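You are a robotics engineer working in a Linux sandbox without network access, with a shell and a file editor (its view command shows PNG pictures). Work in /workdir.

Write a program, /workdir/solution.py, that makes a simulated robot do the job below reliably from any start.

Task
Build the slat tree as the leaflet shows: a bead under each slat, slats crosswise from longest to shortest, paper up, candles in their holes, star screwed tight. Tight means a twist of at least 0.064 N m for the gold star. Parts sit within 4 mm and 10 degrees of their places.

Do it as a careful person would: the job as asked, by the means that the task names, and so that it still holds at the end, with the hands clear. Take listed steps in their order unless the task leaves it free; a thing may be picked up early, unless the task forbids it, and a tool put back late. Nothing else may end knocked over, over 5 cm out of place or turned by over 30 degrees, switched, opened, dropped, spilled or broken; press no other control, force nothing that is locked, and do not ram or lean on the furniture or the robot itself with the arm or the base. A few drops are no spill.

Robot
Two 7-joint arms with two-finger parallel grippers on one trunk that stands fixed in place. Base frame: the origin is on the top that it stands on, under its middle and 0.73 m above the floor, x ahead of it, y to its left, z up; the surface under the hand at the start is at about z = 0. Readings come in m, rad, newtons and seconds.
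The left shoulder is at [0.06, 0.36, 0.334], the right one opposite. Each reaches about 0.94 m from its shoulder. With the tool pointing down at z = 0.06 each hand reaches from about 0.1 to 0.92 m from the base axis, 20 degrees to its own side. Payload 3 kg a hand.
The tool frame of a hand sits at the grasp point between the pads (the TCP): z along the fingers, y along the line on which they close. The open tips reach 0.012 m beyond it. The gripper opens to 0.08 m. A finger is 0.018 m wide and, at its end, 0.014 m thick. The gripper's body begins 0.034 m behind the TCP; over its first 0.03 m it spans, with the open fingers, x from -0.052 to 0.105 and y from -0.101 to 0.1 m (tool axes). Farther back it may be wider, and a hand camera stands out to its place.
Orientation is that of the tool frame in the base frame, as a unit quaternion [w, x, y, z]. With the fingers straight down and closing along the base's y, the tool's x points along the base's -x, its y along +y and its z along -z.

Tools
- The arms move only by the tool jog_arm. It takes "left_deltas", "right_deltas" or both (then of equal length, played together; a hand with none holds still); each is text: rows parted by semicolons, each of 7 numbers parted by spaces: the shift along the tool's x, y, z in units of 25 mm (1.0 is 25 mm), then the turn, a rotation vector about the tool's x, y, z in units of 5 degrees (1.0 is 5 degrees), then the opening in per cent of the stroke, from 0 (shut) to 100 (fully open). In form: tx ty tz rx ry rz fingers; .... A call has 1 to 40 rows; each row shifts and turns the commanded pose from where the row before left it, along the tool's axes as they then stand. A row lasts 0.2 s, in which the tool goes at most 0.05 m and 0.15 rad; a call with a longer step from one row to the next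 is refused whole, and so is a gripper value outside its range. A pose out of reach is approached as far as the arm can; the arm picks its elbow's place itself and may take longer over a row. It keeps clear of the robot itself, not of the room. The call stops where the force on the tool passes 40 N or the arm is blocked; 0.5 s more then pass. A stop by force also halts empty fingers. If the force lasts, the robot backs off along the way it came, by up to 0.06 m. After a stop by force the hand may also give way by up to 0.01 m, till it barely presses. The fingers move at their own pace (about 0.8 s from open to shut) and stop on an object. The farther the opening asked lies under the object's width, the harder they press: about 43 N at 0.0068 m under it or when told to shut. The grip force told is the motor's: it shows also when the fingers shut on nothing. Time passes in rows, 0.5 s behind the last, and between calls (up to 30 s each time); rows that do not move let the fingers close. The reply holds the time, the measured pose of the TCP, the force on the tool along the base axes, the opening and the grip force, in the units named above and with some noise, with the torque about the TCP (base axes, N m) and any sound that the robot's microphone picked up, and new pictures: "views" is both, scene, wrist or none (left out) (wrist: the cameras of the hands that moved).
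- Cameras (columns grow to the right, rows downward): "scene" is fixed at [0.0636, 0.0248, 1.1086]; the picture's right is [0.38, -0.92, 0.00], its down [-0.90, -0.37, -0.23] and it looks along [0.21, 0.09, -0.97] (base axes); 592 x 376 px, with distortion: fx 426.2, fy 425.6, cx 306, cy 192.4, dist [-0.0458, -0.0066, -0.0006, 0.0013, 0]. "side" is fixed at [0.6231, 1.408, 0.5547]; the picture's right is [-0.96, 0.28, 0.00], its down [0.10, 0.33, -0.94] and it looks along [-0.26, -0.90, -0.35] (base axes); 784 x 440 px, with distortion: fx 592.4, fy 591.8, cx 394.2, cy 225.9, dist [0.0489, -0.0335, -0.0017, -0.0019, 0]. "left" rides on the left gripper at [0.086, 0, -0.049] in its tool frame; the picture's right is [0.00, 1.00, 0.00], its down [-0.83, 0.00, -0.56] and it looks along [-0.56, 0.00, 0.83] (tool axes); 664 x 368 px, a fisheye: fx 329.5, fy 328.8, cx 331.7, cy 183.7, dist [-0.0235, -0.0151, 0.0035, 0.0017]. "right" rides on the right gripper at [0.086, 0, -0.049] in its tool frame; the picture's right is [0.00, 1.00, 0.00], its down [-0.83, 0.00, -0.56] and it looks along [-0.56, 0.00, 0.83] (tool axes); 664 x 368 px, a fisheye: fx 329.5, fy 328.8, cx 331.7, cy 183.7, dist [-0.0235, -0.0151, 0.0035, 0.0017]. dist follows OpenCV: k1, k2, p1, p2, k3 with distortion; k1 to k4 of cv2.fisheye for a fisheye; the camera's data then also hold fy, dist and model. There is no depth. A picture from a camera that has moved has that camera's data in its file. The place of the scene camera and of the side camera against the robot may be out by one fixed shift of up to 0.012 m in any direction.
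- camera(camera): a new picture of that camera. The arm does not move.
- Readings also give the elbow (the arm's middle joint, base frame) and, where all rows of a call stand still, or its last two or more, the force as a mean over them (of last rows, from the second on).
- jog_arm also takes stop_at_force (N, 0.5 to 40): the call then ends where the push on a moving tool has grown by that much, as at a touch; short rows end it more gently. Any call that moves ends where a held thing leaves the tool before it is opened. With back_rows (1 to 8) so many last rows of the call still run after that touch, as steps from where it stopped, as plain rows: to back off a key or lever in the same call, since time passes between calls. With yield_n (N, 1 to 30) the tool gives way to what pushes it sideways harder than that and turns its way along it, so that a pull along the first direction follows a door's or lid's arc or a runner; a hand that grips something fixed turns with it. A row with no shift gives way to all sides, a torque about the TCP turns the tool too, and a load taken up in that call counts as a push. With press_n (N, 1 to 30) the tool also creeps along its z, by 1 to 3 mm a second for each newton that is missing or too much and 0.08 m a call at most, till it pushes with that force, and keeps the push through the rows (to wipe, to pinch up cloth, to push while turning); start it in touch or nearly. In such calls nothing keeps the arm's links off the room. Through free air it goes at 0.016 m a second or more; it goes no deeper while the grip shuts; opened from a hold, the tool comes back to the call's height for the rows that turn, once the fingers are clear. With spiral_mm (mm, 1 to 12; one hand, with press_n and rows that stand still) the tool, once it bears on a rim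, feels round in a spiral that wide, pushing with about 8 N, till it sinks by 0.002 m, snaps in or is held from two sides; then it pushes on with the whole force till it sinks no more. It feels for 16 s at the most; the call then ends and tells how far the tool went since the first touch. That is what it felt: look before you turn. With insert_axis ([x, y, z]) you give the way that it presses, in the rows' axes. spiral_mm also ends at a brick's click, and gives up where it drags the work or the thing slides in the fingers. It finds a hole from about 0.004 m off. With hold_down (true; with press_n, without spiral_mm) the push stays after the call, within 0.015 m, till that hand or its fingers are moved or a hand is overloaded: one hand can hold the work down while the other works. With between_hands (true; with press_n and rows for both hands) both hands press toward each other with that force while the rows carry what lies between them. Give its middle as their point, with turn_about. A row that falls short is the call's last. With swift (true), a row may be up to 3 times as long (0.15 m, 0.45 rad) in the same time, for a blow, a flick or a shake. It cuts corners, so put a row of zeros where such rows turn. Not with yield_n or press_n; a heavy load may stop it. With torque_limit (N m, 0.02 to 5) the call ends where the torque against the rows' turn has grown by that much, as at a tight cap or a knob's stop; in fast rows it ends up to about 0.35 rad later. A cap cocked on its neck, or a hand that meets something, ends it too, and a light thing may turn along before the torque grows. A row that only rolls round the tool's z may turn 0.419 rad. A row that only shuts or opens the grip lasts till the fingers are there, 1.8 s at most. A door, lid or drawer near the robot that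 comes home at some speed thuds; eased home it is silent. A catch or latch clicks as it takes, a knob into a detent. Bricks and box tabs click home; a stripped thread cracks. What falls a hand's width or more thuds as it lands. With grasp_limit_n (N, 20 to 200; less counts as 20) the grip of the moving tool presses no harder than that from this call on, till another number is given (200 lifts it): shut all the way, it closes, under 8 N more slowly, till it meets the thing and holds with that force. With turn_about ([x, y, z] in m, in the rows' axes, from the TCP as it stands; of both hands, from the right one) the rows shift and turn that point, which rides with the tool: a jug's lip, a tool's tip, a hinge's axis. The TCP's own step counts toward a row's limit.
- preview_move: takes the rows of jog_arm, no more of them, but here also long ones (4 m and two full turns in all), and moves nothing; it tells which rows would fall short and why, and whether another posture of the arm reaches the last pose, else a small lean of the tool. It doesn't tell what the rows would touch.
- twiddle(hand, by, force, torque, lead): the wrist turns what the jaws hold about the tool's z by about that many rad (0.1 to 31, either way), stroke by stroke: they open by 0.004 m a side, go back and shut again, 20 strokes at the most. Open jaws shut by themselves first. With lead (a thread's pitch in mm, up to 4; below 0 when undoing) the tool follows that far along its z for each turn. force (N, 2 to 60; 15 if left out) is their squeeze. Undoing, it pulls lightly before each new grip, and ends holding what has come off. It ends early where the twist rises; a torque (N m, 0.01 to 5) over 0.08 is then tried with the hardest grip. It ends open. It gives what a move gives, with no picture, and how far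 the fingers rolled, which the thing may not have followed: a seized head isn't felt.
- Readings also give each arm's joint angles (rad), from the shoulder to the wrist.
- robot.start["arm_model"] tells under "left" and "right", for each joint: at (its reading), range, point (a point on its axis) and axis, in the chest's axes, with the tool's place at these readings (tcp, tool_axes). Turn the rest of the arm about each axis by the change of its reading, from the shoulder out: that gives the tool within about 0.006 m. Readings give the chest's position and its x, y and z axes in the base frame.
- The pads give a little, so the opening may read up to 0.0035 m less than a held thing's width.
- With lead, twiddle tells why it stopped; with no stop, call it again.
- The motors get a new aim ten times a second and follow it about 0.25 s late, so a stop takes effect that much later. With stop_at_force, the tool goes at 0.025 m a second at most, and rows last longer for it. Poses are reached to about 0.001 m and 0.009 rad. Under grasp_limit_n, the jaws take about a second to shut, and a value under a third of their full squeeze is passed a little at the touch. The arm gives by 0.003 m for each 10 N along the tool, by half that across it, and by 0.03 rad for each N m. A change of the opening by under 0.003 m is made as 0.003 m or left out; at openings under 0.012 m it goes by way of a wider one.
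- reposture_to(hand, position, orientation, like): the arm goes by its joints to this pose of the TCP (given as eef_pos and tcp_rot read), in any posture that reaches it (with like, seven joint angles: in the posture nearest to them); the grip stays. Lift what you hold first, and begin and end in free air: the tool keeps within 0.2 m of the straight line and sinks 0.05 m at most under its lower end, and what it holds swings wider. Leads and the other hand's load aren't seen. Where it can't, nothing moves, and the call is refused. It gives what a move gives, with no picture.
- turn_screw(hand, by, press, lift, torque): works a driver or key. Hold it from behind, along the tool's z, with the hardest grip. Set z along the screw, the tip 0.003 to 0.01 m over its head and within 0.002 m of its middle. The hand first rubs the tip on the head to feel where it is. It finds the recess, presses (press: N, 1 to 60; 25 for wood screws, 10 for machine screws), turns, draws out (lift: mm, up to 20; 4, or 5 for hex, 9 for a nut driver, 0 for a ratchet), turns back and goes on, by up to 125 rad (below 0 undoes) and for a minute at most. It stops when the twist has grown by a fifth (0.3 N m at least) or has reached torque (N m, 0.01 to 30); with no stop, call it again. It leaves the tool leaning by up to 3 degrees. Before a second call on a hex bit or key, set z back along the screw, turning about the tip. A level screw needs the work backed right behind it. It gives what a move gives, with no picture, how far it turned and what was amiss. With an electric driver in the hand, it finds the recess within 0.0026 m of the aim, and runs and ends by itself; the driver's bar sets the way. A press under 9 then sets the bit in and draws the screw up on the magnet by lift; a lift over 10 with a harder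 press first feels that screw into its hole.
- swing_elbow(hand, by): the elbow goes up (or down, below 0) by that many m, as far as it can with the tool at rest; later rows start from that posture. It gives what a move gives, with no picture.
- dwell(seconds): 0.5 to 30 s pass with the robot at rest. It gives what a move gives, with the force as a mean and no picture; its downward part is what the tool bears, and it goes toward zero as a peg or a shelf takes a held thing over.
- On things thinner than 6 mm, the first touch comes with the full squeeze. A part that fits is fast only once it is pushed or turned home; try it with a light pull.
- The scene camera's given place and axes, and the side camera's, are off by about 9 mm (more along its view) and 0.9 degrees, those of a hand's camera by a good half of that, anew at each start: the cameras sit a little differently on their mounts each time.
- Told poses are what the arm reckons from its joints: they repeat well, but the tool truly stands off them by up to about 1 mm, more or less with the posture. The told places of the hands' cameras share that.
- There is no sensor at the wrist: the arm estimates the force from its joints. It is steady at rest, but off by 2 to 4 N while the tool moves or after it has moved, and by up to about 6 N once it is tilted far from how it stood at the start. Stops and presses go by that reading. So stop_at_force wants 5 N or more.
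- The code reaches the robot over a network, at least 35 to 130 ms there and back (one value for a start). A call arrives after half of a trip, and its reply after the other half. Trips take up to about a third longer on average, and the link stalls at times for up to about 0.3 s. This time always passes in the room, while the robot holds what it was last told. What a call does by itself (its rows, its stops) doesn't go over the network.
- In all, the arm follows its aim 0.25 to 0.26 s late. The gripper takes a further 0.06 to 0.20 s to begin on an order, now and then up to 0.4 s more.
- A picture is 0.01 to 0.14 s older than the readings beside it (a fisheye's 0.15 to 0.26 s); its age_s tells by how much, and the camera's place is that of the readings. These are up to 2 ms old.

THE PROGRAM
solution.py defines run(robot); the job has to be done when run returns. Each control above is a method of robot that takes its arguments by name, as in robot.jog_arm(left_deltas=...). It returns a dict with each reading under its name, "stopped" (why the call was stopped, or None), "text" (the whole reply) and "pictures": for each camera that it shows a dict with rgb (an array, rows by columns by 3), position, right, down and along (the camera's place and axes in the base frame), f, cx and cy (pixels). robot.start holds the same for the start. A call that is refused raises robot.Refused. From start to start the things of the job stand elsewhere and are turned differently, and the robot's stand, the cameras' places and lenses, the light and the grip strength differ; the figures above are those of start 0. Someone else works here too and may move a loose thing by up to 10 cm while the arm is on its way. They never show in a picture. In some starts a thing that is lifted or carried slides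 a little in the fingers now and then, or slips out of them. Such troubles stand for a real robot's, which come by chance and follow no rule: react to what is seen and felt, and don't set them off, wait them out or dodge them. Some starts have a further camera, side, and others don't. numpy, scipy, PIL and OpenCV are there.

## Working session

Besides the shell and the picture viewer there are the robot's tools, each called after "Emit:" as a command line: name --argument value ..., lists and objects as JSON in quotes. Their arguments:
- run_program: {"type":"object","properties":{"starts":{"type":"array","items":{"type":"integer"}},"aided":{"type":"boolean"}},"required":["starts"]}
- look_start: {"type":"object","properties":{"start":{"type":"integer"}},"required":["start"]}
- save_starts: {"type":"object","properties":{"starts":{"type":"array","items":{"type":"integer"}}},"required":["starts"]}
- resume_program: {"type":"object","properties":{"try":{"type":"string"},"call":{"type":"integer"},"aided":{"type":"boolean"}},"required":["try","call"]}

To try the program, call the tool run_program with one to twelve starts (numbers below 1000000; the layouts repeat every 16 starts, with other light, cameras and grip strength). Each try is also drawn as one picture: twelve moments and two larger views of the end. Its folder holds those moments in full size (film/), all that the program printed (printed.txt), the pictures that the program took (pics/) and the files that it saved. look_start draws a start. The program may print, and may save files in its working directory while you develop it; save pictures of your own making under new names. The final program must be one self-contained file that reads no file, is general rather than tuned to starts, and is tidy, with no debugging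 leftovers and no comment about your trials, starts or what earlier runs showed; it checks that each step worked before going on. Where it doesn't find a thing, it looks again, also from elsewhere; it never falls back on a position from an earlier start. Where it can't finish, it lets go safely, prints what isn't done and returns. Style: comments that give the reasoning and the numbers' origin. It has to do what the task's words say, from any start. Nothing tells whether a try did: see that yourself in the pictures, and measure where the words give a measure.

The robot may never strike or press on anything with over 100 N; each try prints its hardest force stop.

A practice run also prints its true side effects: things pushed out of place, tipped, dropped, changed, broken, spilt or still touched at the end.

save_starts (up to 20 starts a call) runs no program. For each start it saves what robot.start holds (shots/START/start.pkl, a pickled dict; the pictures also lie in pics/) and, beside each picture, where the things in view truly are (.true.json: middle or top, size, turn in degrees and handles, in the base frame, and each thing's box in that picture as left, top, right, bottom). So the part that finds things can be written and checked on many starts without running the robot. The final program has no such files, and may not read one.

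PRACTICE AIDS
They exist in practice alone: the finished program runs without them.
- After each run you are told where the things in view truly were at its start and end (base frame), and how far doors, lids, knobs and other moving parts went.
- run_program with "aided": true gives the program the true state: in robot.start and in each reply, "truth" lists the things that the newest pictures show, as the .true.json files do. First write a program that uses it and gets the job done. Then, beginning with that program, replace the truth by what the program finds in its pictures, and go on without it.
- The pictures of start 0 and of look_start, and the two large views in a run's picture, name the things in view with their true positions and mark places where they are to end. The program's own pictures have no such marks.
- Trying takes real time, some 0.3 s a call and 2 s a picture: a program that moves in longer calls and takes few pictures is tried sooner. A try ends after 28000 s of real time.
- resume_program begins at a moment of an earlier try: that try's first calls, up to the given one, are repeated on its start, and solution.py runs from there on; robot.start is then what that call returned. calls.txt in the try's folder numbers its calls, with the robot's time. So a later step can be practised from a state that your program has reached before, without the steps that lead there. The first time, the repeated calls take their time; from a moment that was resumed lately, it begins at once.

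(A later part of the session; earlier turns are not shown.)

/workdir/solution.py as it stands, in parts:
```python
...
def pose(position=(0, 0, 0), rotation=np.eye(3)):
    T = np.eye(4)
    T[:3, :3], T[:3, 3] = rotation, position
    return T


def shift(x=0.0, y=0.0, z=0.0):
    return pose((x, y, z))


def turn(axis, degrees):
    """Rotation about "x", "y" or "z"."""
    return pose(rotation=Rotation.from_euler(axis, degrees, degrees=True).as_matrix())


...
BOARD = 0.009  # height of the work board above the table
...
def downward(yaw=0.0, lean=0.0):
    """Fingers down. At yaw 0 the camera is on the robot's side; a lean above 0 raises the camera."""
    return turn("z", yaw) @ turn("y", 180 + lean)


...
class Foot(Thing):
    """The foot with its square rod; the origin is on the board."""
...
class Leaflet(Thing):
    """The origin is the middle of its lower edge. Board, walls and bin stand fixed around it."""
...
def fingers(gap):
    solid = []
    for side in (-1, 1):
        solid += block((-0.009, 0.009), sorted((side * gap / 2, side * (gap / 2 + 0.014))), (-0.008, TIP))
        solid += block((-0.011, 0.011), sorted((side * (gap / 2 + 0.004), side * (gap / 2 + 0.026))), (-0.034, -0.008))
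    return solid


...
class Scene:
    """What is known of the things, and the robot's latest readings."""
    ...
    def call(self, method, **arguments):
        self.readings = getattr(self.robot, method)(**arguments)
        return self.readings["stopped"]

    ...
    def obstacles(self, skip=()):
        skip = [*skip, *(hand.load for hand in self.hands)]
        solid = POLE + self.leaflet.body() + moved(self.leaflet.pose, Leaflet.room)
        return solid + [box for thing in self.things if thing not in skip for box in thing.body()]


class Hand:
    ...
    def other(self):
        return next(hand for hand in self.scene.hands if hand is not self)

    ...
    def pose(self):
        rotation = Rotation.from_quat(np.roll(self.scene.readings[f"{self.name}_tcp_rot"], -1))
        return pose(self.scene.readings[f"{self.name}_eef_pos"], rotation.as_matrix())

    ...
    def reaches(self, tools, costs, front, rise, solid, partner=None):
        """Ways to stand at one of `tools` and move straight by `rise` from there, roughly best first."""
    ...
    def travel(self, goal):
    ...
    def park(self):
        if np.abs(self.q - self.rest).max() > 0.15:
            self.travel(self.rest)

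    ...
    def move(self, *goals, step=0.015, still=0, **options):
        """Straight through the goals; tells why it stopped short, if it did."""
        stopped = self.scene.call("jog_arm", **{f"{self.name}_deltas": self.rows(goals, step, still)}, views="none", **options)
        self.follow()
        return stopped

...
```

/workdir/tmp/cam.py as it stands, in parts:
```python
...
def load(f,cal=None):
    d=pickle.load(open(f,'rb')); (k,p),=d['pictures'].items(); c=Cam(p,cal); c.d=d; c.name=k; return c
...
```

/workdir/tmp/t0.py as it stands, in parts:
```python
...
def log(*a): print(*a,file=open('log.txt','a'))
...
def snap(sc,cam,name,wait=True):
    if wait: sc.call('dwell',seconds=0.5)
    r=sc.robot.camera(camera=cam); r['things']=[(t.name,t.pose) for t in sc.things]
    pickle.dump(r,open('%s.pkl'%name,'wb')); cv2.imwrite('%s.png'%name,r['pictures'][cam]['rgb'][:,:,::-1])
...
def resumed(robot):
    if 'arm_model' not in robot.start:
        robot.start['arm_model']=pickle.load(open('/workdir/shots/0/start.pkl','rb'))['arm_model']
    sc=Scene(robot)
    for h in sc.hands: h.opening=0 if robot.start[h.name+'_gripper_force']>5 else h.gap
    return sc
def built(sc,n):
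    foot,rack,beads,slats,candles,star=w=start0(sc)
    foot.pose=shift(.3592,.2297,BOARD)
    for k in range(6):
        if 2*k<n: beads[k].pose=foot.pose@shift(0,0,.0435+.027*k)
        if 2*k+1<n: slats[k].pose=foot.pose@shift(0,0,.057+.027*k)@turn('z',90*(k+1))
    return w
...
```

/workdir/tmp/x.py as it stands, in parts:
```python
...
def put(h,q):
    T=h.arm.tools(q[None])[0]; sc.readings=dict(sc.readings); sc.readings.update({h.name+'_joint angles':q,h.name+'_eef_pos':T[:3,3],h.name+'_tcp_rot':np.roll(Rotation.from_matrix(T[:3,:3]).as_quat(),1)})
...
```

```bash
cd /workdir; cat runs/023_start0/log.txt | sed 's/T \[.*gap/gap/; s/stopped in row.*/STOP/' | tr '\n' ' ' | sed 's/offset/\noffset/g; s/   r /\n  /g' | cut -c1-200; cat runs/023_start0/printed.txt
```

```text
offset 0 0 
  touch t=608.6 at [359.4 229.5 260.5]  F [1.9, 1.9, 0.1] gap 0.009 STOP [(179.0, [0.359, 0.23, 0.2], 0)] 
  press t=610.3 at [359.2 229.8 260.4]  F [1.2, 0.4, 5.4] gap 0.009   [(179.0, [0.359, 0.23, 0.2], 0)] 
  turn t=612.5 at [358.9 229.4 260.6]  F [1.3, 0.3, 3.3] gap 0.009   
  pull t=613.9 at [358.7 229.5 264. ]  F [1.9, 1.0, 0.1] gap 0.009   [(179.0, [0.359, 0.23, 0.2], 0)] 
  off t=618.5 at [358.9 229.  273.8]  F [0.1, 0.9, -0.2] gap 0.009   [(179.0, [0.359, 0.23, 0.2], 0)] 
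offset 2 0 
  touch t=621.6 at [361.2 230.  261.9]  F [-0.2, 0.7, 1.6] gap 0.009 STOP [(179.0, [0.359, 0.23, 0.2], 0)] 
  press t=623.3 at [361.  229.9 261.7]  F [-0.9, 1.5, 4.1] gap 0.009   [(179.0, [0.359, 0.23, 0.2], 0)] 
  turn t=625.6 at [360.4 230.2 259.8]  F [-0.5, 1.2, 3.9] gap 0.009   
  pull t=627.0 at [361.3 229.4 260.5]  F [2.0, -0.4, -2.8] gap 0.009   [(180.0, [0.361, 0.229, 0.201], 0)] 
  off t=631.6 at [360.4 230.1 272.8]  F [0.8, 0.8, -3.9] gap 0.009   [(-74.0, [0.361, 0.23, 0.213], 1)] 
offset -2 0 
  touch t=634.5 at [356.6 230.5 260.2]  F [-1.0, -0.3, -0.8] gap 0.009   [(-84.0, [0.357, 0.231, 0.2], 0)] 
  press t=636.2 at [356.6 230.2 260.2]  F [-2.5, 0.2, 5.5] gap 0.009   [(-84.0, [0.357, 0.23, 0.2], 0)] 
  off t=637.6 at [356.9 229.2 265.1]  F [1.0, 0.3, -3.5] gap 0.009   [(-83.0, [0.357, 0.229, 0.205], 1)] 
offset 0 2 
  touch t=640.5 at [359.  230.6 259.9]  F [2.3, -3.9, -0.8] gap 0.009   [(-84.0, [0.359, 0.23, 0.2], 0)] 
  press t=642.2 at [358.9 230.7 259.9]  F [3.0, -3.9, 3.6] gap 0.009   [(-84.0, [0.359, 0.231, 0.2], 0)] 
  off t=643.6 at [358.6 230.5 265.7]  F [1.8, -1.0, -3.7] gap 0.009   [(-84.0, [0.359, 0.231, 0.206], 0)] 
offset 0 -2 
  touch t=646.5 at [359.  228.2 260. ]  F [1.4, 0.0, 0.7] gap 0.009   [(-84.0, [0.359, 0.228, 0.2], 0)] 
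  press t=648.2 at [358.7 227.9 260. ]  F [0.7, -0.8, 5.0] gap 0.009   [(-84.0, [0.359, 0.228, 0.2], 0)] 
  off t=649.7 at [358.3 227.5 266. ]  F [2.1, 0.6, -3.0] gap 0.009   [(-83.0, [0.358, 0.227, 0.206], 0)] 
offset 3 0 
  touch t=652.4 at [362.1 230.2 260.1]  F [1.0, 0.7, -0.7] gap 0.009   [(-83.0, [0.362, 0.23, 0.2], 0)] 
  press t=654.0 at [361.6 230.5 260. ]  F [-0.3, 0.2, 5.2] gap 0.009   [(-83.0, [0.361, 0.231, 0.2], 0)] 
  turn t=656.3 at [361.3 229.9 259.7]  F [-1.0, 1.4, 4.8] gap 0.009   
  pull t=657.7 at [362.5 229.4 260. ]  F [0.6, 0.2, -2.2] gap 0.009   [(-84.0, [0.362, 0.23, 0.2], 1)] 
  off t=663.1 at [361.1 229.7 274.5]  F [-0.1, -0.2, -3.4] gap 0.009   [(39.0, [0.361, 0.23, 0.215], 0)] 
offset -3 0 
  touch t=666.0 at [355.9 229.9 260. ]  F [-1.5, -1.9, 0.7] gap 0.009   [(29.0, [0.356, 0.23, 0.2], 0)] 
  press t=667.7 at [355.6 229.6 259.9]  F [-1.5, -2.3, 3.9] gap 0.009   [(29.0, [0.356, 0.229, 0.2], 0)] 
  off t=669.1 at [356.5 229.4 266.5]  F [0.1, 0.3, -2.8] gap 0.009   [(30.0, [0.356, 0.229, 0.207], 0)] 
offset 0 3 
  touch t=671.9 at [359.4 232.6 260. ]  F [1.2, -1.5, -1.8] gap 0.009   [(29.0, [0.359, 0.232, 0.2], 0)] 
  press t=673.5 at [359.1 232.9 260. ]  F [0.1, -2.5, 4.6] gap 0.009   [(29.0, [0.359, 0.232, 0.2], 0)] 
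  turn t=675.9 at [358.2 232.  259.6]  F [0.7, -1.7, 2.1] gap 0.009   
  pull t=677.3 at [358.7 232.1 261.3]  F [0.7, 0.0, -3.3] gap 0.009   [(29.0, [0.359, 0.232, 0.202], 0)] 
  off t=681.9 at [358.6 232.3 272.5]  F [2.0, -0.7, -1.9] gap 0.009   [(151.0, [0.358, 0.232, 0.213], 0)] 
offset 0 -3 
  touch t=684.8 at [359.  227.1 259.5]  F [-1.3, -1.4, 2.0] gap 0.009   [(141.0, [0.359, 0.227, 0.2], 0)] 
  press t=686.5 at [358.7 226.8 259.4]  F [-1.2, -1.1, 4.0] gap 0.009   [(141.0, [0.359, 0.227, 0.2], 0)] 
  off t=687.9 at [358.9 227.  267.5]  F [1.2, 0.5, -2.9] gap 0.009   [(141.0, [0.359, 0.227, 0.208], 0)] 
offset 4.5 0 
  touch t=691.7 at [362.7 229.7 259.7]  F [-0.5, -0.4, 0.9] gap 0.009 STOP [(141.0, [0.362, 0.23, 0.2], 0)] 
  press t=693.3 at [362.9 229.9 259.7]  F [-0.7, -1.2, 4.7] gap 0.009   [(141.0, [0.363, 0.23, 0.2], 0)] 
  off t=694.8 at [363.8 229.6 266.5]  F [1.5, 0.9, -3.0] gap 0.009   [(141.0, [0.363, 0.23, 0.207], 0)] 
```

```bash
cd /workdir
cat > tmp/t1.py <<'E'
def roll(B,deg,rate=15,still=0,dz=0,**opt):
    n=int(np.ceil(abs(deg)/rate))
    rows=['0 0 %.4f 0 0 %.4f %.2f'%(dz/n/.025,deg/n/5,B.opening/.0008)]*n+['0 0 0 0 0 0 %.2f'%(B.opening/.0008)]*still
    return B.scene.call('jog_arm',**{B.name+'_deltas':';'.join(rows)},views='none',**opt)
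def tree(sc):
    keep=sc.readings; r=sc.robot.camera(camera='left')
    t=r['truth']; t=t['things'] if isinstance(t,dict) else t
    return [x['centre'] for x in t if 'slat' in x['name']][-1]
def run(robot):
    sc=resumed(robot); foot,rack,beads,slats,candles,star=built(sc,12)
    A,B=sc.hands
    A.move(shift(0,0,-.03)@A.pose@shift(0,0,-.075))
    T,g=pickle.load(open('/workdir/runs/016_start0/put.pkl','rb'))
    T[:2,3]=.3586,.2296
    def pos(): return '(%.1f %.1f %.1f)'%tuple((B.pose[:3,3]-[.3586,.2296,0])*1000)
    for k,(dx,dy) in enumerate([(0,0),(1,0),(-1,0),(0,1),(0,-1),(-2,0),(0,2),(0,-2),(2,0),(-3,0),(3,0)]):
        s='off %d %d tree %s: '%(dx,dy,tree(sc))
        G=shift(dx/1000,dy/1000,0)@T
        B.move(shift(0,0,.008)@G); B.move(shift(0,0,.004)@G); B.move(G)
        total=0
        for deg in (0.01,30,90,150):
            roll(B,.01,rate=1e9,dz=.014,stop_at_force=5)
            roll(B,0.01,still=4,press_n=6); s+=' | '+pos()
            if deg>1: roll(B,deg,rate=10,press_n=6); s+='>%d'%deg+pos()
            total+=deg
            roll(B,.01,dz=-.009,still=2)
            if tree(sc)[2]>.2015:
                s+=' CAUGHT'; break
        roll(B,.01,dz=.014,stop_at_force=5)
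        for i in range(3):
            roll(B,-total-30 if i==0 else -20,rate=10,press_n=8); roll(B,.01,dz=-.009,still=2)
            if tree(sc)[2]<.2015: break
            s+=' stuck'; roll(B,.01,dz=.014,stop_at_force=5)
        else:
            log(s); return
        log(s)
        B.move(shift(0,0,.006)@B.pose)
E
cat src/*.py tmp/t0.py tmp/t1.py > solution.py
```

```text
(no output)
```

Emit:
resume_program --try "016_start0" --call 449 --aided true

```text
start 0: the program ran to its end; ended at 942 s after 274 calls; force stops 0; side effects: st star is still touched; picture: runs/024_start0/film.png
truly, at the start (base frame, m): red spacer bead middle [0.317, 0.059, 0.017], turned -56.0 degrees; longest tree slat middle [0.374, 0.5, 0.015], turned -90.0 degrees; red spacer bead middle [0.173, 0.044, 0.012], turned 54.0 degrees; extra long tree slat middle [0.173, 0.491, 0.013], turned 82.0 degrees; red spacer bead middle [0.389, 0.136, 0.017], turned 84.0 degrees; long tree slat middle [0.439, 0.49, 0.015], turned -90.0 degrees; red spacer bead middle [0.175, 0.149, 0.013], turned -88.0 degrees; medium tree slat middle [0.322, 0.551, 0.015], turned -97.0 degrees; red spacer bead middle [0.25, -0.069, 0.017], turned -70.0 degrees; short tree slat middle [0.265, -0.199, 0.015], turned 127.0 degrees; red spacer bead middle [0.48, 0.111, 0.017], turned -25.0 degrees; shortest tree slat middle [0.53, 0.531, 0.015], turned 132.0 degrees; wooden peg candle middle [0.404, 0.07, 0.034], turned -90.0 degrees; wooden peg candle middle [0.404, 0.028, 0.034], turned -90.0 degrees; wooden peg candle middle [0.404, -0.014, 0.034], turned -90.0 degrees; wooden peg candle middle [0.404, -0.056, 0.034], turned -90.0 degrees
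truly, at the end (base frame, m): red spacer bead middle [0.355, 0.228, 0.079], turned -152.0 degrees; longest tree slat middle [0.354, 0.229, 0.066], turned -155.0 degrees; red spacer bead middle [0.354, 0.229, 0.16], turned -106.0 degrees; extra long tree slat middle [0.354, 0.229, 0.093], turned -65.0 degrees; red spacer bead middle [0.354, 0.229, 0.052], turned 22.0 degrees; long tree slat middle [0.354, 0.229, 0.119], turned 25.0 degrees; red spacer bead middle [0.354, 0.229, 0.133], turned -149.0 degrees; medium tree slat middle [0.354, 0.229, 0.146], turned 116.0 degrees; red spacer bead middle [0.354, 0.229, 0.187], turned -177.0 degrees; short tree slat middle [0.354, 0.229, 0.173], turned -154.0 degrees; red spacer bead middle [0.354, 0.229, 0.106], turned -61.0 degrees; shortest tree slat middle [0.354, 0.229, 0.2], turned 119.0 degrees; wooden peg candle middle [0.262, 0.185, 0.09], turned -125.0 degrees; wooden peg candle middle [0.404, 0.028, 0.034], turned -90.0 degrees; wooden peg candle middle [0.404, -0.014, 0.034], turned -90.0 degrees; wooden peg candle middle [0.404, -0.056, 0.034], turned -90.0 degrees
```

```bash
cd /workdir; cat runs/024_start0/log.txt; cat runs/024_start0/printed.txt
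```

```text
off 0 0 tree [0.359, 0.23, 0.2]:  | (-0.9 -0.3 259.5) | (-0.2 -0.4 261.5)>30(-0.7 -0.5 260.1) CAUGHT
off 1 0 tree [0.359, 0.23, 0.2]:  | (0.7 0.6 260.3) | (1.0 0.5 262.7)>30(2.3 -0.4 263.1) | (1.0 0.7 263.0)>90(0.8 0.5 260.8) CAUGHT
off -1 0 tree [0.36, 0.229, 0.2]:  | (-0.7 -0.3 261.1) | (-1.5 0.1 263.0)>30(-1.6 1.2 261.6) CAUGHT
off 0 1 tree [0.359, 0.23, 0.2]:  | (0.5 1.1 262.1) | (0.5 1.0 264.8)>30(1.2 0.4 264.8) | (0.6 0.6 264.6)>90(1.0 0.8 264.8) | (0.0 0.5 261.7)>150(-0.2 0.5 261.9) CAUGHT
off 0 -1 tree [0.363, 0.23, 0.2]:  | (-0.7 -0.2 264.6) | (-0.3 -0.2 264.6)>30(0.0 0.0 264.6) | (-1.0 -0.3 264.7)>90(1.0 0.1 264.7) | (-0.6 -0.5 264.4)>150(0.6 -0.6 264.4)
off -2 0 tree [0.363, 0.229, 0.2]:  | (-2.1 -0.1 263.9) | (-2.4 0.2 263.9)>30(-0.7 0.8 264.1) | (-2.2 -0.4 263.8)>90(-1.2 0.7 263.8) | (-2.1 0.3 263.7)>150(-2.0 -0.9 263.6)
off 0 2 tree [0.363, 0.229, 0.2]:  | (0.0 2.4 263.7) | (-0.2 2.7 263.5)>30(1.1 2.8 263.6) | (0.2 2.4 263.5)>90(1.3 2.9 263.4) | (-0.2 2.8 263.4)>150(1.1 2.0 263.4)
off 0 -2 tree [0.363, 0.23, 0.2]:  | (0.0 -2.0 263.4) | (0.2 -1.8 263.3)>30(0.0 -0.9 263.4) | (0.1 -1.8 263.4)>90(0.1 -1.3 263.2) | (-0.6 -1.5 263.2)>150(1.1 -2.6 263.1)
off 2 0 tree [0.363, 0.229, 0.2]:  | (2.4 -0.3 260.3) | (1.0 -0.3 260.7)>30(1.3 -0.1 260.7) CAUGHT
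off -3 0 tree [0.36, 0.231, 0.2]:  | (-3.0 0.4 263.7) | (-2.9 0.7 263.7)>30(-2.1 1.2 263.5) | (-3.2 0.8 263.6)>90(-1.8 1.4 263.4) | (-2.9 1.0 263.5)>150(-2.4 0.5 261.2) CAUGHT
off 3 0 tree [0.354, 0.229, 0.2]:  | (3.3 0.6 262.7) | (3.1 0.5 262.7)>30(4.4 -1.0 262.6) | (3.2 -0.1 262.6)>90(3.5 -0.5 262.7) | (3.3 -0.1 262.8)>150(3.3 -0.4 262.6)
```

```bash
cd /workdir
cat > tmp/t1.py <<'E'
def roll(B,deg,rate=15,still=0,dz=0,**opt):
    n=int(np.ceil(abs(deg)/rate))
    rows=['0 0 %.4f 0 0 %.4f %.2f'%(dz/n/.025,deg/n/5,B.opening/.0008)]*n+['0 0 0 0 0 0 %.2f'%(B.opening/.0008)]*still
    return B.scene.call('jog_arm',**{B.name+'_deltas':';'.join(rows)},views='none',**opt)
def tree(sc):
    keep=sc.readings; r=sc.robot.camera(camera='left')
    t=r['truth']; t=t['things'] if isinstance(t,dict) else t
    return [x['centre'] for x in t if 'slat' in x['name']][-1]
def run(robot):
    sc=resumed(robot); foot,rack,beads,slats,candles,star=built(sc,12)
    A,B=sc.hands
    A.move(shift(0,0,-.03)@A.pose@shift(0,0,-.075))
    T,g=pickle.load(open('/workdir/runs/016_start0/put.pkl','rb'))
    T[:2,3]=.3584,.2296
    def pos(): return '(%.1f %.1f %.1f)'%tuple((B.pose[:3,3]-[.3584,.2296,0])*1000)
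    for k,(dx,dy) in enumerate([(0,0),(1.5,0),(-1.5,0),(0,1.5),(0,-1.5),(-2.5,0),(0,2.5),(0,-2.5),(2.5,0),(-3.5,0),(0,3.5),(0,0)]):
        c=tree(sc)
        s='off %.1f %.1f tree %s: '%(dx,dy,c)
        G=shift(dx/1000,dy/1000,0)@T
        B.move(shift(0,0,.008)@G); B.move(shift(0,0,.004)@G); B.move(G)
        roll(B,.01,rate=1e9,dz=.014,stop_at_force=5); s+=pos(); t=sc.readings['clock']
        B.move(still=2,press_n=8,spiral_mm=4); s+=pos()+' %.1fs '%(sc.readings['clock']-t)+str(sc.readings['right_force'])+sc.readings['text'].split('\n')[-1][:170]+str(tree(sc))
        log(s)
        roll(B,.01,dz=-.012,still=2)
E
cat src/*.py tmp/t0.py tmp/t1.py > solution.py
```

```text
(no output)
```

Emit:
resume_program --try "016_start0" --call 449 --aided true

```text
start 0: the program ran to its end; ended at 872 s after 97 calls; force stops 0; side effects: st star is still touched; picture: runs/025_start0/film.png
truly, at the start (base frame, m): red spacer bead middle [0.317, 0.059, 0.017], turned -56.0 degrees; longest tree slat middle [0.374, 0.5, 0.015], turned -90.0 degrees; red spacer bead middle [0.173, 0.044, 0.012], turned 54.0 degrees; extra long tree slat middle [0.173, 0.491, 0.013], turned 82.0 degrees; red spacer bead middle [0.389, 0.136, 0.017], turned 84.0 degrees; long tree slat middle [0.439, 0.49, 0.015], turned -90.0 degrees; red spacer bead middle [0.175, 0.149, 0.013], turned -88.0 degrees; medium tree slat middle [0.322, 0.551, 0.015], turned -97.0 degrees; red spacer bead middle [0.25, -0.069, 0.017], turned -70.0 degrees; short tree slat middle [0.265, -0.199, 0.015], turned 127.0 degrees; red spacer bead middle [0.48, 0.111, 0.017], turned -25.0 degrees; shortest tree slat middle [0.53, 0.531, 0.015], turned 132.0 degrees; wooden peg candle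 middle [0.404, 0.07, 0.034], turned -90.0 degrees; wooden peg candle middle [0.404, 0.028, 0.034], turned -90.0 degrees; wooden peg candle middle [0.404, -0.014, 0.034], turned -90.0 degrees; wooden peg candle middle [0.404, -0.056, 0.034], turned -90.0 degrees
truly, at the end (base frame, m): red spacer bead middle [0.352, 0.227, 0.083], turned -81.0 degrees; longest tree slat middle [0.351, 0.226, 0.069], turned -84.0 degrees; red spacer bead middle [0.353, 0.228, 0.163], turned -36.0 degrees; extra long tree slat middle [0.351, 0.227, 0.096], turned 6.0 degrees; red spacer bead middle [0.35, 0.226, 0.056], turned 91.0 degrees; long tree slat middle [0.352, 0.227, 0.123], turned 96.0 degrees; red spacer bead middle [0.352, 0.228, 0.136], turned -77.0 degrees; medium tree slat middle [0.352, 0.227, 0.15], turned -174.0 degrees; red spacer bead middle [0.353, 0.227, 0.19], turned -89.0 degrees; short tree slat middle [0.352, 0.228, 0.176], turned -84.0 degrees; red spacer bead middle [0.351, 0.228, 0.109], turned 9.0 degrees; shortest tree slat middle [0.353, 0.229, 0.203], turned -174.0 degrees; wooden peg candle middle [0.362, 0.126, 0.095], turned -54.0 degrees; wooden peg candle middle [0.404, 0.028, 0.034], turned -90.0 degrees; wooden peg candle middle [0.404, -0.014, 0.034], turned -90.0 degrees; wooden peg candle middle [0.404, -0.056, 0.034], turned -90.0 degrees
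```

```bash
cd /workdir; cat runs/025_start0/log.txt; cat runs/025_start0/printed.txt
```

```text
off 0.0 0.0 tree [0.359, 0.23, 0.2]: (-0.5 0.7 259.4)(-0.7 1.3 259.3) 17.2s [0.6, -4.6, 8.3]chest axes: [[1.0, 0.0, 0.0001], [0.0, 1.0, 0.0001], [-0.0001, -0.0001, 1.0]][0.36, 0.231, 0.2]
off 1.5 0.0 tree [0.358, 0.229, 0.2]: (1.3 1.2 261.9)(5.9 -2.3 260.8) 17.1s [-0.1, 0.7, 9.8]chest axes: [[1.0, 0.0, 0.0001], [0.0, 1.0, 0.0001], [-0.0001, -0.0001, 1.0]][0.358, 0.229, 0.2]
off -1.5 0.0 tree [0.358, 0.229, 0.2]: (-1.1 0.7 260.4)(-0.8 0.2 258.4) 17.1s [4.2, -0.4, 9.7]chest axes: [[1.0, 0.0, 0.0001], [0.0, 1.0, 0.0001], [-0.0001, -0.0001, 1.0]][0.359, 0.23, 0.2]
off 0.0 1.5 tree [0.355, 0.227, 0.2]: (0.1 1.6 261.2)(2.6 0.9 260.3) 17.2s [1.9, -0.6, 10.6]chest axes: [[1.0, 0.0, 0.0001], [0.0, 1.0, 0.0001], [-0.0001, -0.0001, 1.0]][0.355, 0.228, 0.2]
off 0.0 -1.5 tree [0.355, 0.228, 0.2]: (0.7 -0.5 260.5)(1.8 2.0 259.6) 17.1s [1.0, 0.1, 8.1]chest axes: [[1.0, 0.0, 0.0001], [0.0, 1.0, 0.0001], [-0.0001, -0.0001, 1.0]][0.355, 0.228, 0.2]
off -2.5 0.0 tree [0.355, 0.228, 0.2]: (-2.0 0.5 259.4)(-3.2 -0.3 257.3) 17.2s [-0.1, -2.7, 8.8]chest axes: [[1.0, 0.0, 0.0001], [0.0, 1.0, 0.0001], [-0.0001, -0.0001, 1.0]][0.356, 0.23, 0.2]
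off 0.0 2.5 tree [0.356, 0.23, 0.205]: (-0.4 3.3 257.9)(-0.5 3.6 257.6) 17.2s [-1.8, -1.7, 7.9]chest axes: [[1.0, 0.0, 0.0001], [0.0, 1.0, 0.0001], [-0.0001, -0.0001, 1.0]][0.358, 0.233, 0.2]
off 0.0 -2.5 tree [0.358, 0.233, 0.204]: (-0.2 -2.8 257.9)(-0.6 -2.7 257.6) 17.2s [-1.1, -1.5, 8.7]chest axes: [[1.0, 0.0, 0.0001], [0.0, 1.0, 0.0001], [-0.0001, -0.0001, 1.0]][0.358, 0.227, 0.201]
off 2.5 0.0 tree [0.356, 0.227, 0.205]: (2.3 0.2 257.9)(1.0 2.0 257.7) 17.2s [0.2, -3.9, 9.6]chest axes: [[1.0, 0.0, 0.0001], [0.0, 1.0, 0.0001], [-0.0001, -0.0001, 1.0]][0.359, 0.231, 0.201]
off -3.5 0.0 tree [0.359, 0.231, 0.204]: (-4.1 0.3 258.0)(-4.6 0.5 257.6) 17.2s [-2.1, -1.0, 6.3]chest axes: [[1.0, 0.0, 0.0001], [0.0, 1.0, 0.0001], [-0.0001, -0.0001, 1.0]][0.353, 0.23, 0.201]
off 0.0 3.5 tree [0.354, 0.23, 0.205]: (-0.9 4.0 257.7)(-1.4 4.2 257.4) 17.2s [-1.4, -2.3, 8.9]chest axes: [[1.0, 0.0, 0.0001], [0.0, 1.0, 0.0001], [-0.0001, -0.0001, 1.0]][0.356, 0.233, 0.201]
off 0.0 0.0 tree [0.356, 0.233, 0.205]: (-0.7 -0.1 257.5)(-3.1 -0.7 257.0) 17.1s [0.8, -2.5, 10.1]chest axes: [[1.0, 0.0, 0.0001], [0.0, 1.0, 0.0001], [-0.0001, -0.0001, 1.0]][0.355, 0.228, 0.201]
```

```bash
cd /workdir
cat tmp/ba0.py | head -70; cat tmp/tr.py
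cat > tmp/t1.py <<'E'
def run(robot):
    sc=Scene(robot); sc.leaflet=Leaflet(shift(.483,.28,BOARD)); sc.things=[Foot(shift(.33,.2,BOARD))]
    L,R=sc.hands
    for h in sc.hands:
        p=h.pose[:3,3]
        h.move(shift(.42,p[1],.42)@downward(),step=.04)
    for h in sc.hands:
        h.move(shift(.33,h.side*.3,.42)@downward(),step=.04)
    snap(sc,'left','L0'); snap(sc,'right','R0',0); snap(sc,'scene','S0',0)
    cam=shift(.086,0,-.049)@turn('y',-34)
    for h,c in ((L,(.3,.36,.01)),(R,(.3,-.04,.01))):
        h.other.park()
        for k,(yaw,lean,d) in enumerate([(0,30,.42),(80,10,.42),(160,20,.42),(-80,25,.42)]):
            y=h.side*yaw
            opts=[(abs(dy)/20+abs(dl)/10,downward(y+dy,lean+dl)) for dy in (0,20,-20,40,-40) for dl in (0,10,-10)]
            tools=[]
            for _,T in opts:
                C=T@cam; tools.append(pose(np.array(c)-d*C[:3,2]-C[:3,3])@T)
            r=next(h.reaches(np.array(tools),[o[0] for o in opts],fingers(.08),np.zeros(3),sc.obstacles()),None)
            if r is None: log('no',h.name,k); continue
            h.travel(r.posture); log(h.name,k,r.index,r.cost,r.posture); snap(sc,h.name,h.name[0].upper()+str(k+1))
E
cat src/*.py tmp/t0.py tmp/t1.py > solution.py
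```

```text
import sys; sys.path.insert(0,'tmp')
from cam import *
from scipy import ndimage as ndi
from scipy.spatial import cKDTree
def dots(c):
    im=cv2.GaussianBlur(c.rgb.astype(np.float32),(0,0),0.7)
    g=(im[...,1]-im[...,0])/(im[...,1]+im[...,0]+10)
    m=g>0.12
    f=ndi.binary_fill_holes(m)&~m
    lab,n=ndi.label(f); out=[]
    for i,sl in enumerate(ndi.find_objects(lab)):
        sl=tuple(slice(max(s.start-3,0),s.stop+3) for s in sl)
        mm=lab[sl]==i+1
        if mm.sum()<6: continue
        d=ndi.binary_dilation(mm,iterations=1); ring=ndi.binary_dilation(mm,iterations=3)&~ndi.binary_dilation(mm,iterations=2)
        r=im[sl][...,0]; bg=np.median(r[ring]); pk=r[mm].max()
        if pk<2.2*bg: continue
        w=np.clip((r-bg)/(pk-bg)-0.15,0,0.7)*d
        cy,cx=ndi.center_of_mass(w); out.append((cx+sl[1].start,cy+sl[0].start))
    return np.array(out)
if __name__=='__main__':
    cams=[load(f'runs/004_start0/cl{i:02d}.pkl') for i in range(12)]
    U=[dots(c) for c in cams]
    def pts(i,cal):
        cams[i].set(cal); P=cams[i].on(U[i],0.021); return P
    keep=[]
    for i in range(12):
        P=pts(i,np.zeros(6)); U[i]=U[i][(P[:,0]>0.29)&(P[:,0]<0.48)&(P[:,1]>0.36)&(P[:,1]<0.65)]
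    cal=np.array([0,-0.006,0.0,0,0,0.])
    def res(cal,views,th):
        Ps=[pts(i,cal)[:,:2] for i in views]; r=[]
        for a in range(len(Ps)):
            for b in range(a):
                d,j=cKDTree(Ps[b]).query(Ps[a]); r.append(np.minimum(d,th))
        return np.concatenate(r)
    best=None
    for x in np.arange(-8,9,2):
      for y in np.arange(-12,9,2):
        for z in (-4,0,4):
            c=np.array([x,y,z,0,0,0])/1000; e=res(c,[0,1,2,6,7,9],0.004).mean()
            if best is None or e<best[0]: best=(e,c)
    cal=best[1]; print(best)
    for th in (0.004,0.002,0.0015):
        cal=least_squares(lambda c:res(c,range(12),th),cal,x_scale=[1,1,1,5,5,5],diff_step=None).x; print(cal*1000,res(cal,range(12),th).mean())
    # tracks
    allP=np.vstack([pts(i,cal) for i in range(12)]); vi=np.concatenate([[i]*len(U[i]) for i in range(12)]); uv=np.vstack(U)
    from scipy.cluster.hierarchy import fclusterdata
    cl=fclusterdata(allP[:,:2],0.0015,'distance'); ids=[k for k in set(cl) if (cl==k).sum()>=6]
    ok=np.isin(cl,ids); pi=np.array([ids.index(k) for k in cl[ok]]); vi=vi[ok]; uv=uv[ok]; P0=np.array([allP[cl==k].mean(0) for k in ids])
    def f(x):
        P=x[6:].reshape(-1,3); r=np.zeros_like(uv)
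        for i in range(12):
            cams[i].set(x[:6]); r[vi==i]=cams[i].proj(P[pi[vi==i]])-uv[vi==i]
        return r.ravel()
    s=least_squares(f,np.r_[cal,P0.ravel()],loss='soft_l1',f_scale=0.5); cal=s.x[:6]; P=s.x[6:].reshape(-1,3)
    print('cal mm',cal[:3]*1000,'deg',np.degrees(cal[3:]),'rms',np.sqrt(np.mean(s.fun**2)),'z',P[:,2].mean(),P[:,2].std())
    r=s.fun.reshape(-1,2)
    for i in range(12): print(i,np.round(r[vi==i].mean(0),2),np.round(r[vi==i].std(0),2))
    np.save('tmp/cal0L.npy',cal)
    Q=P[(abs(P[:,0]-0.374)<0.015)]; Q=Q[np.lexsort((Q[:,1],np.round(Q[:,0]/0.005)))]; print(np.round((Q-[0.374,0.5,0.021])*1000,1).tolist())
    im=cams[7].ortho(0.28,0.58,0.37,0.64,0.021,0.0004); im2=cams[10].ortho(0.28,0.58,0.37,0.64,0.021,0.0004)
    cv2.imwrite('tmp/a.png',np.hstack([im,im2])[:,:,::-1])
import json,glob
for s in range(16):
    seen={}
    for f in glob.glob(f'shots/{s}/pics/*.true.json'):
        for t in json.load(open(f))['things']:
            seen[(t['name'],tuple(t.get('centre',t.get('top',[]))))]=t
    print('== ',s)
    out=[]
    for k in sorted(seen):
        t=seen[k]
        nm=t['name'].replace(' tree slat','').replace('red spacer ','').replace('wooden peg ','')
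        if nm in('bead','candle','longest','extra long','long','medium','short','shortest'):
            c=t['centre']
            out.append(f"{nm}({c[0]},{c[1]},{c[2]}"+(f" y{t['yaw']:.0f}" if nm not in('bead','candle') else '')+(f" T{t['tilt']}" if t['tilt'] else '')+")")
        else: out.append('\n   '+str({a:b for a,b in t.items() if a!='box'}))
    print(' '.join(out))
```

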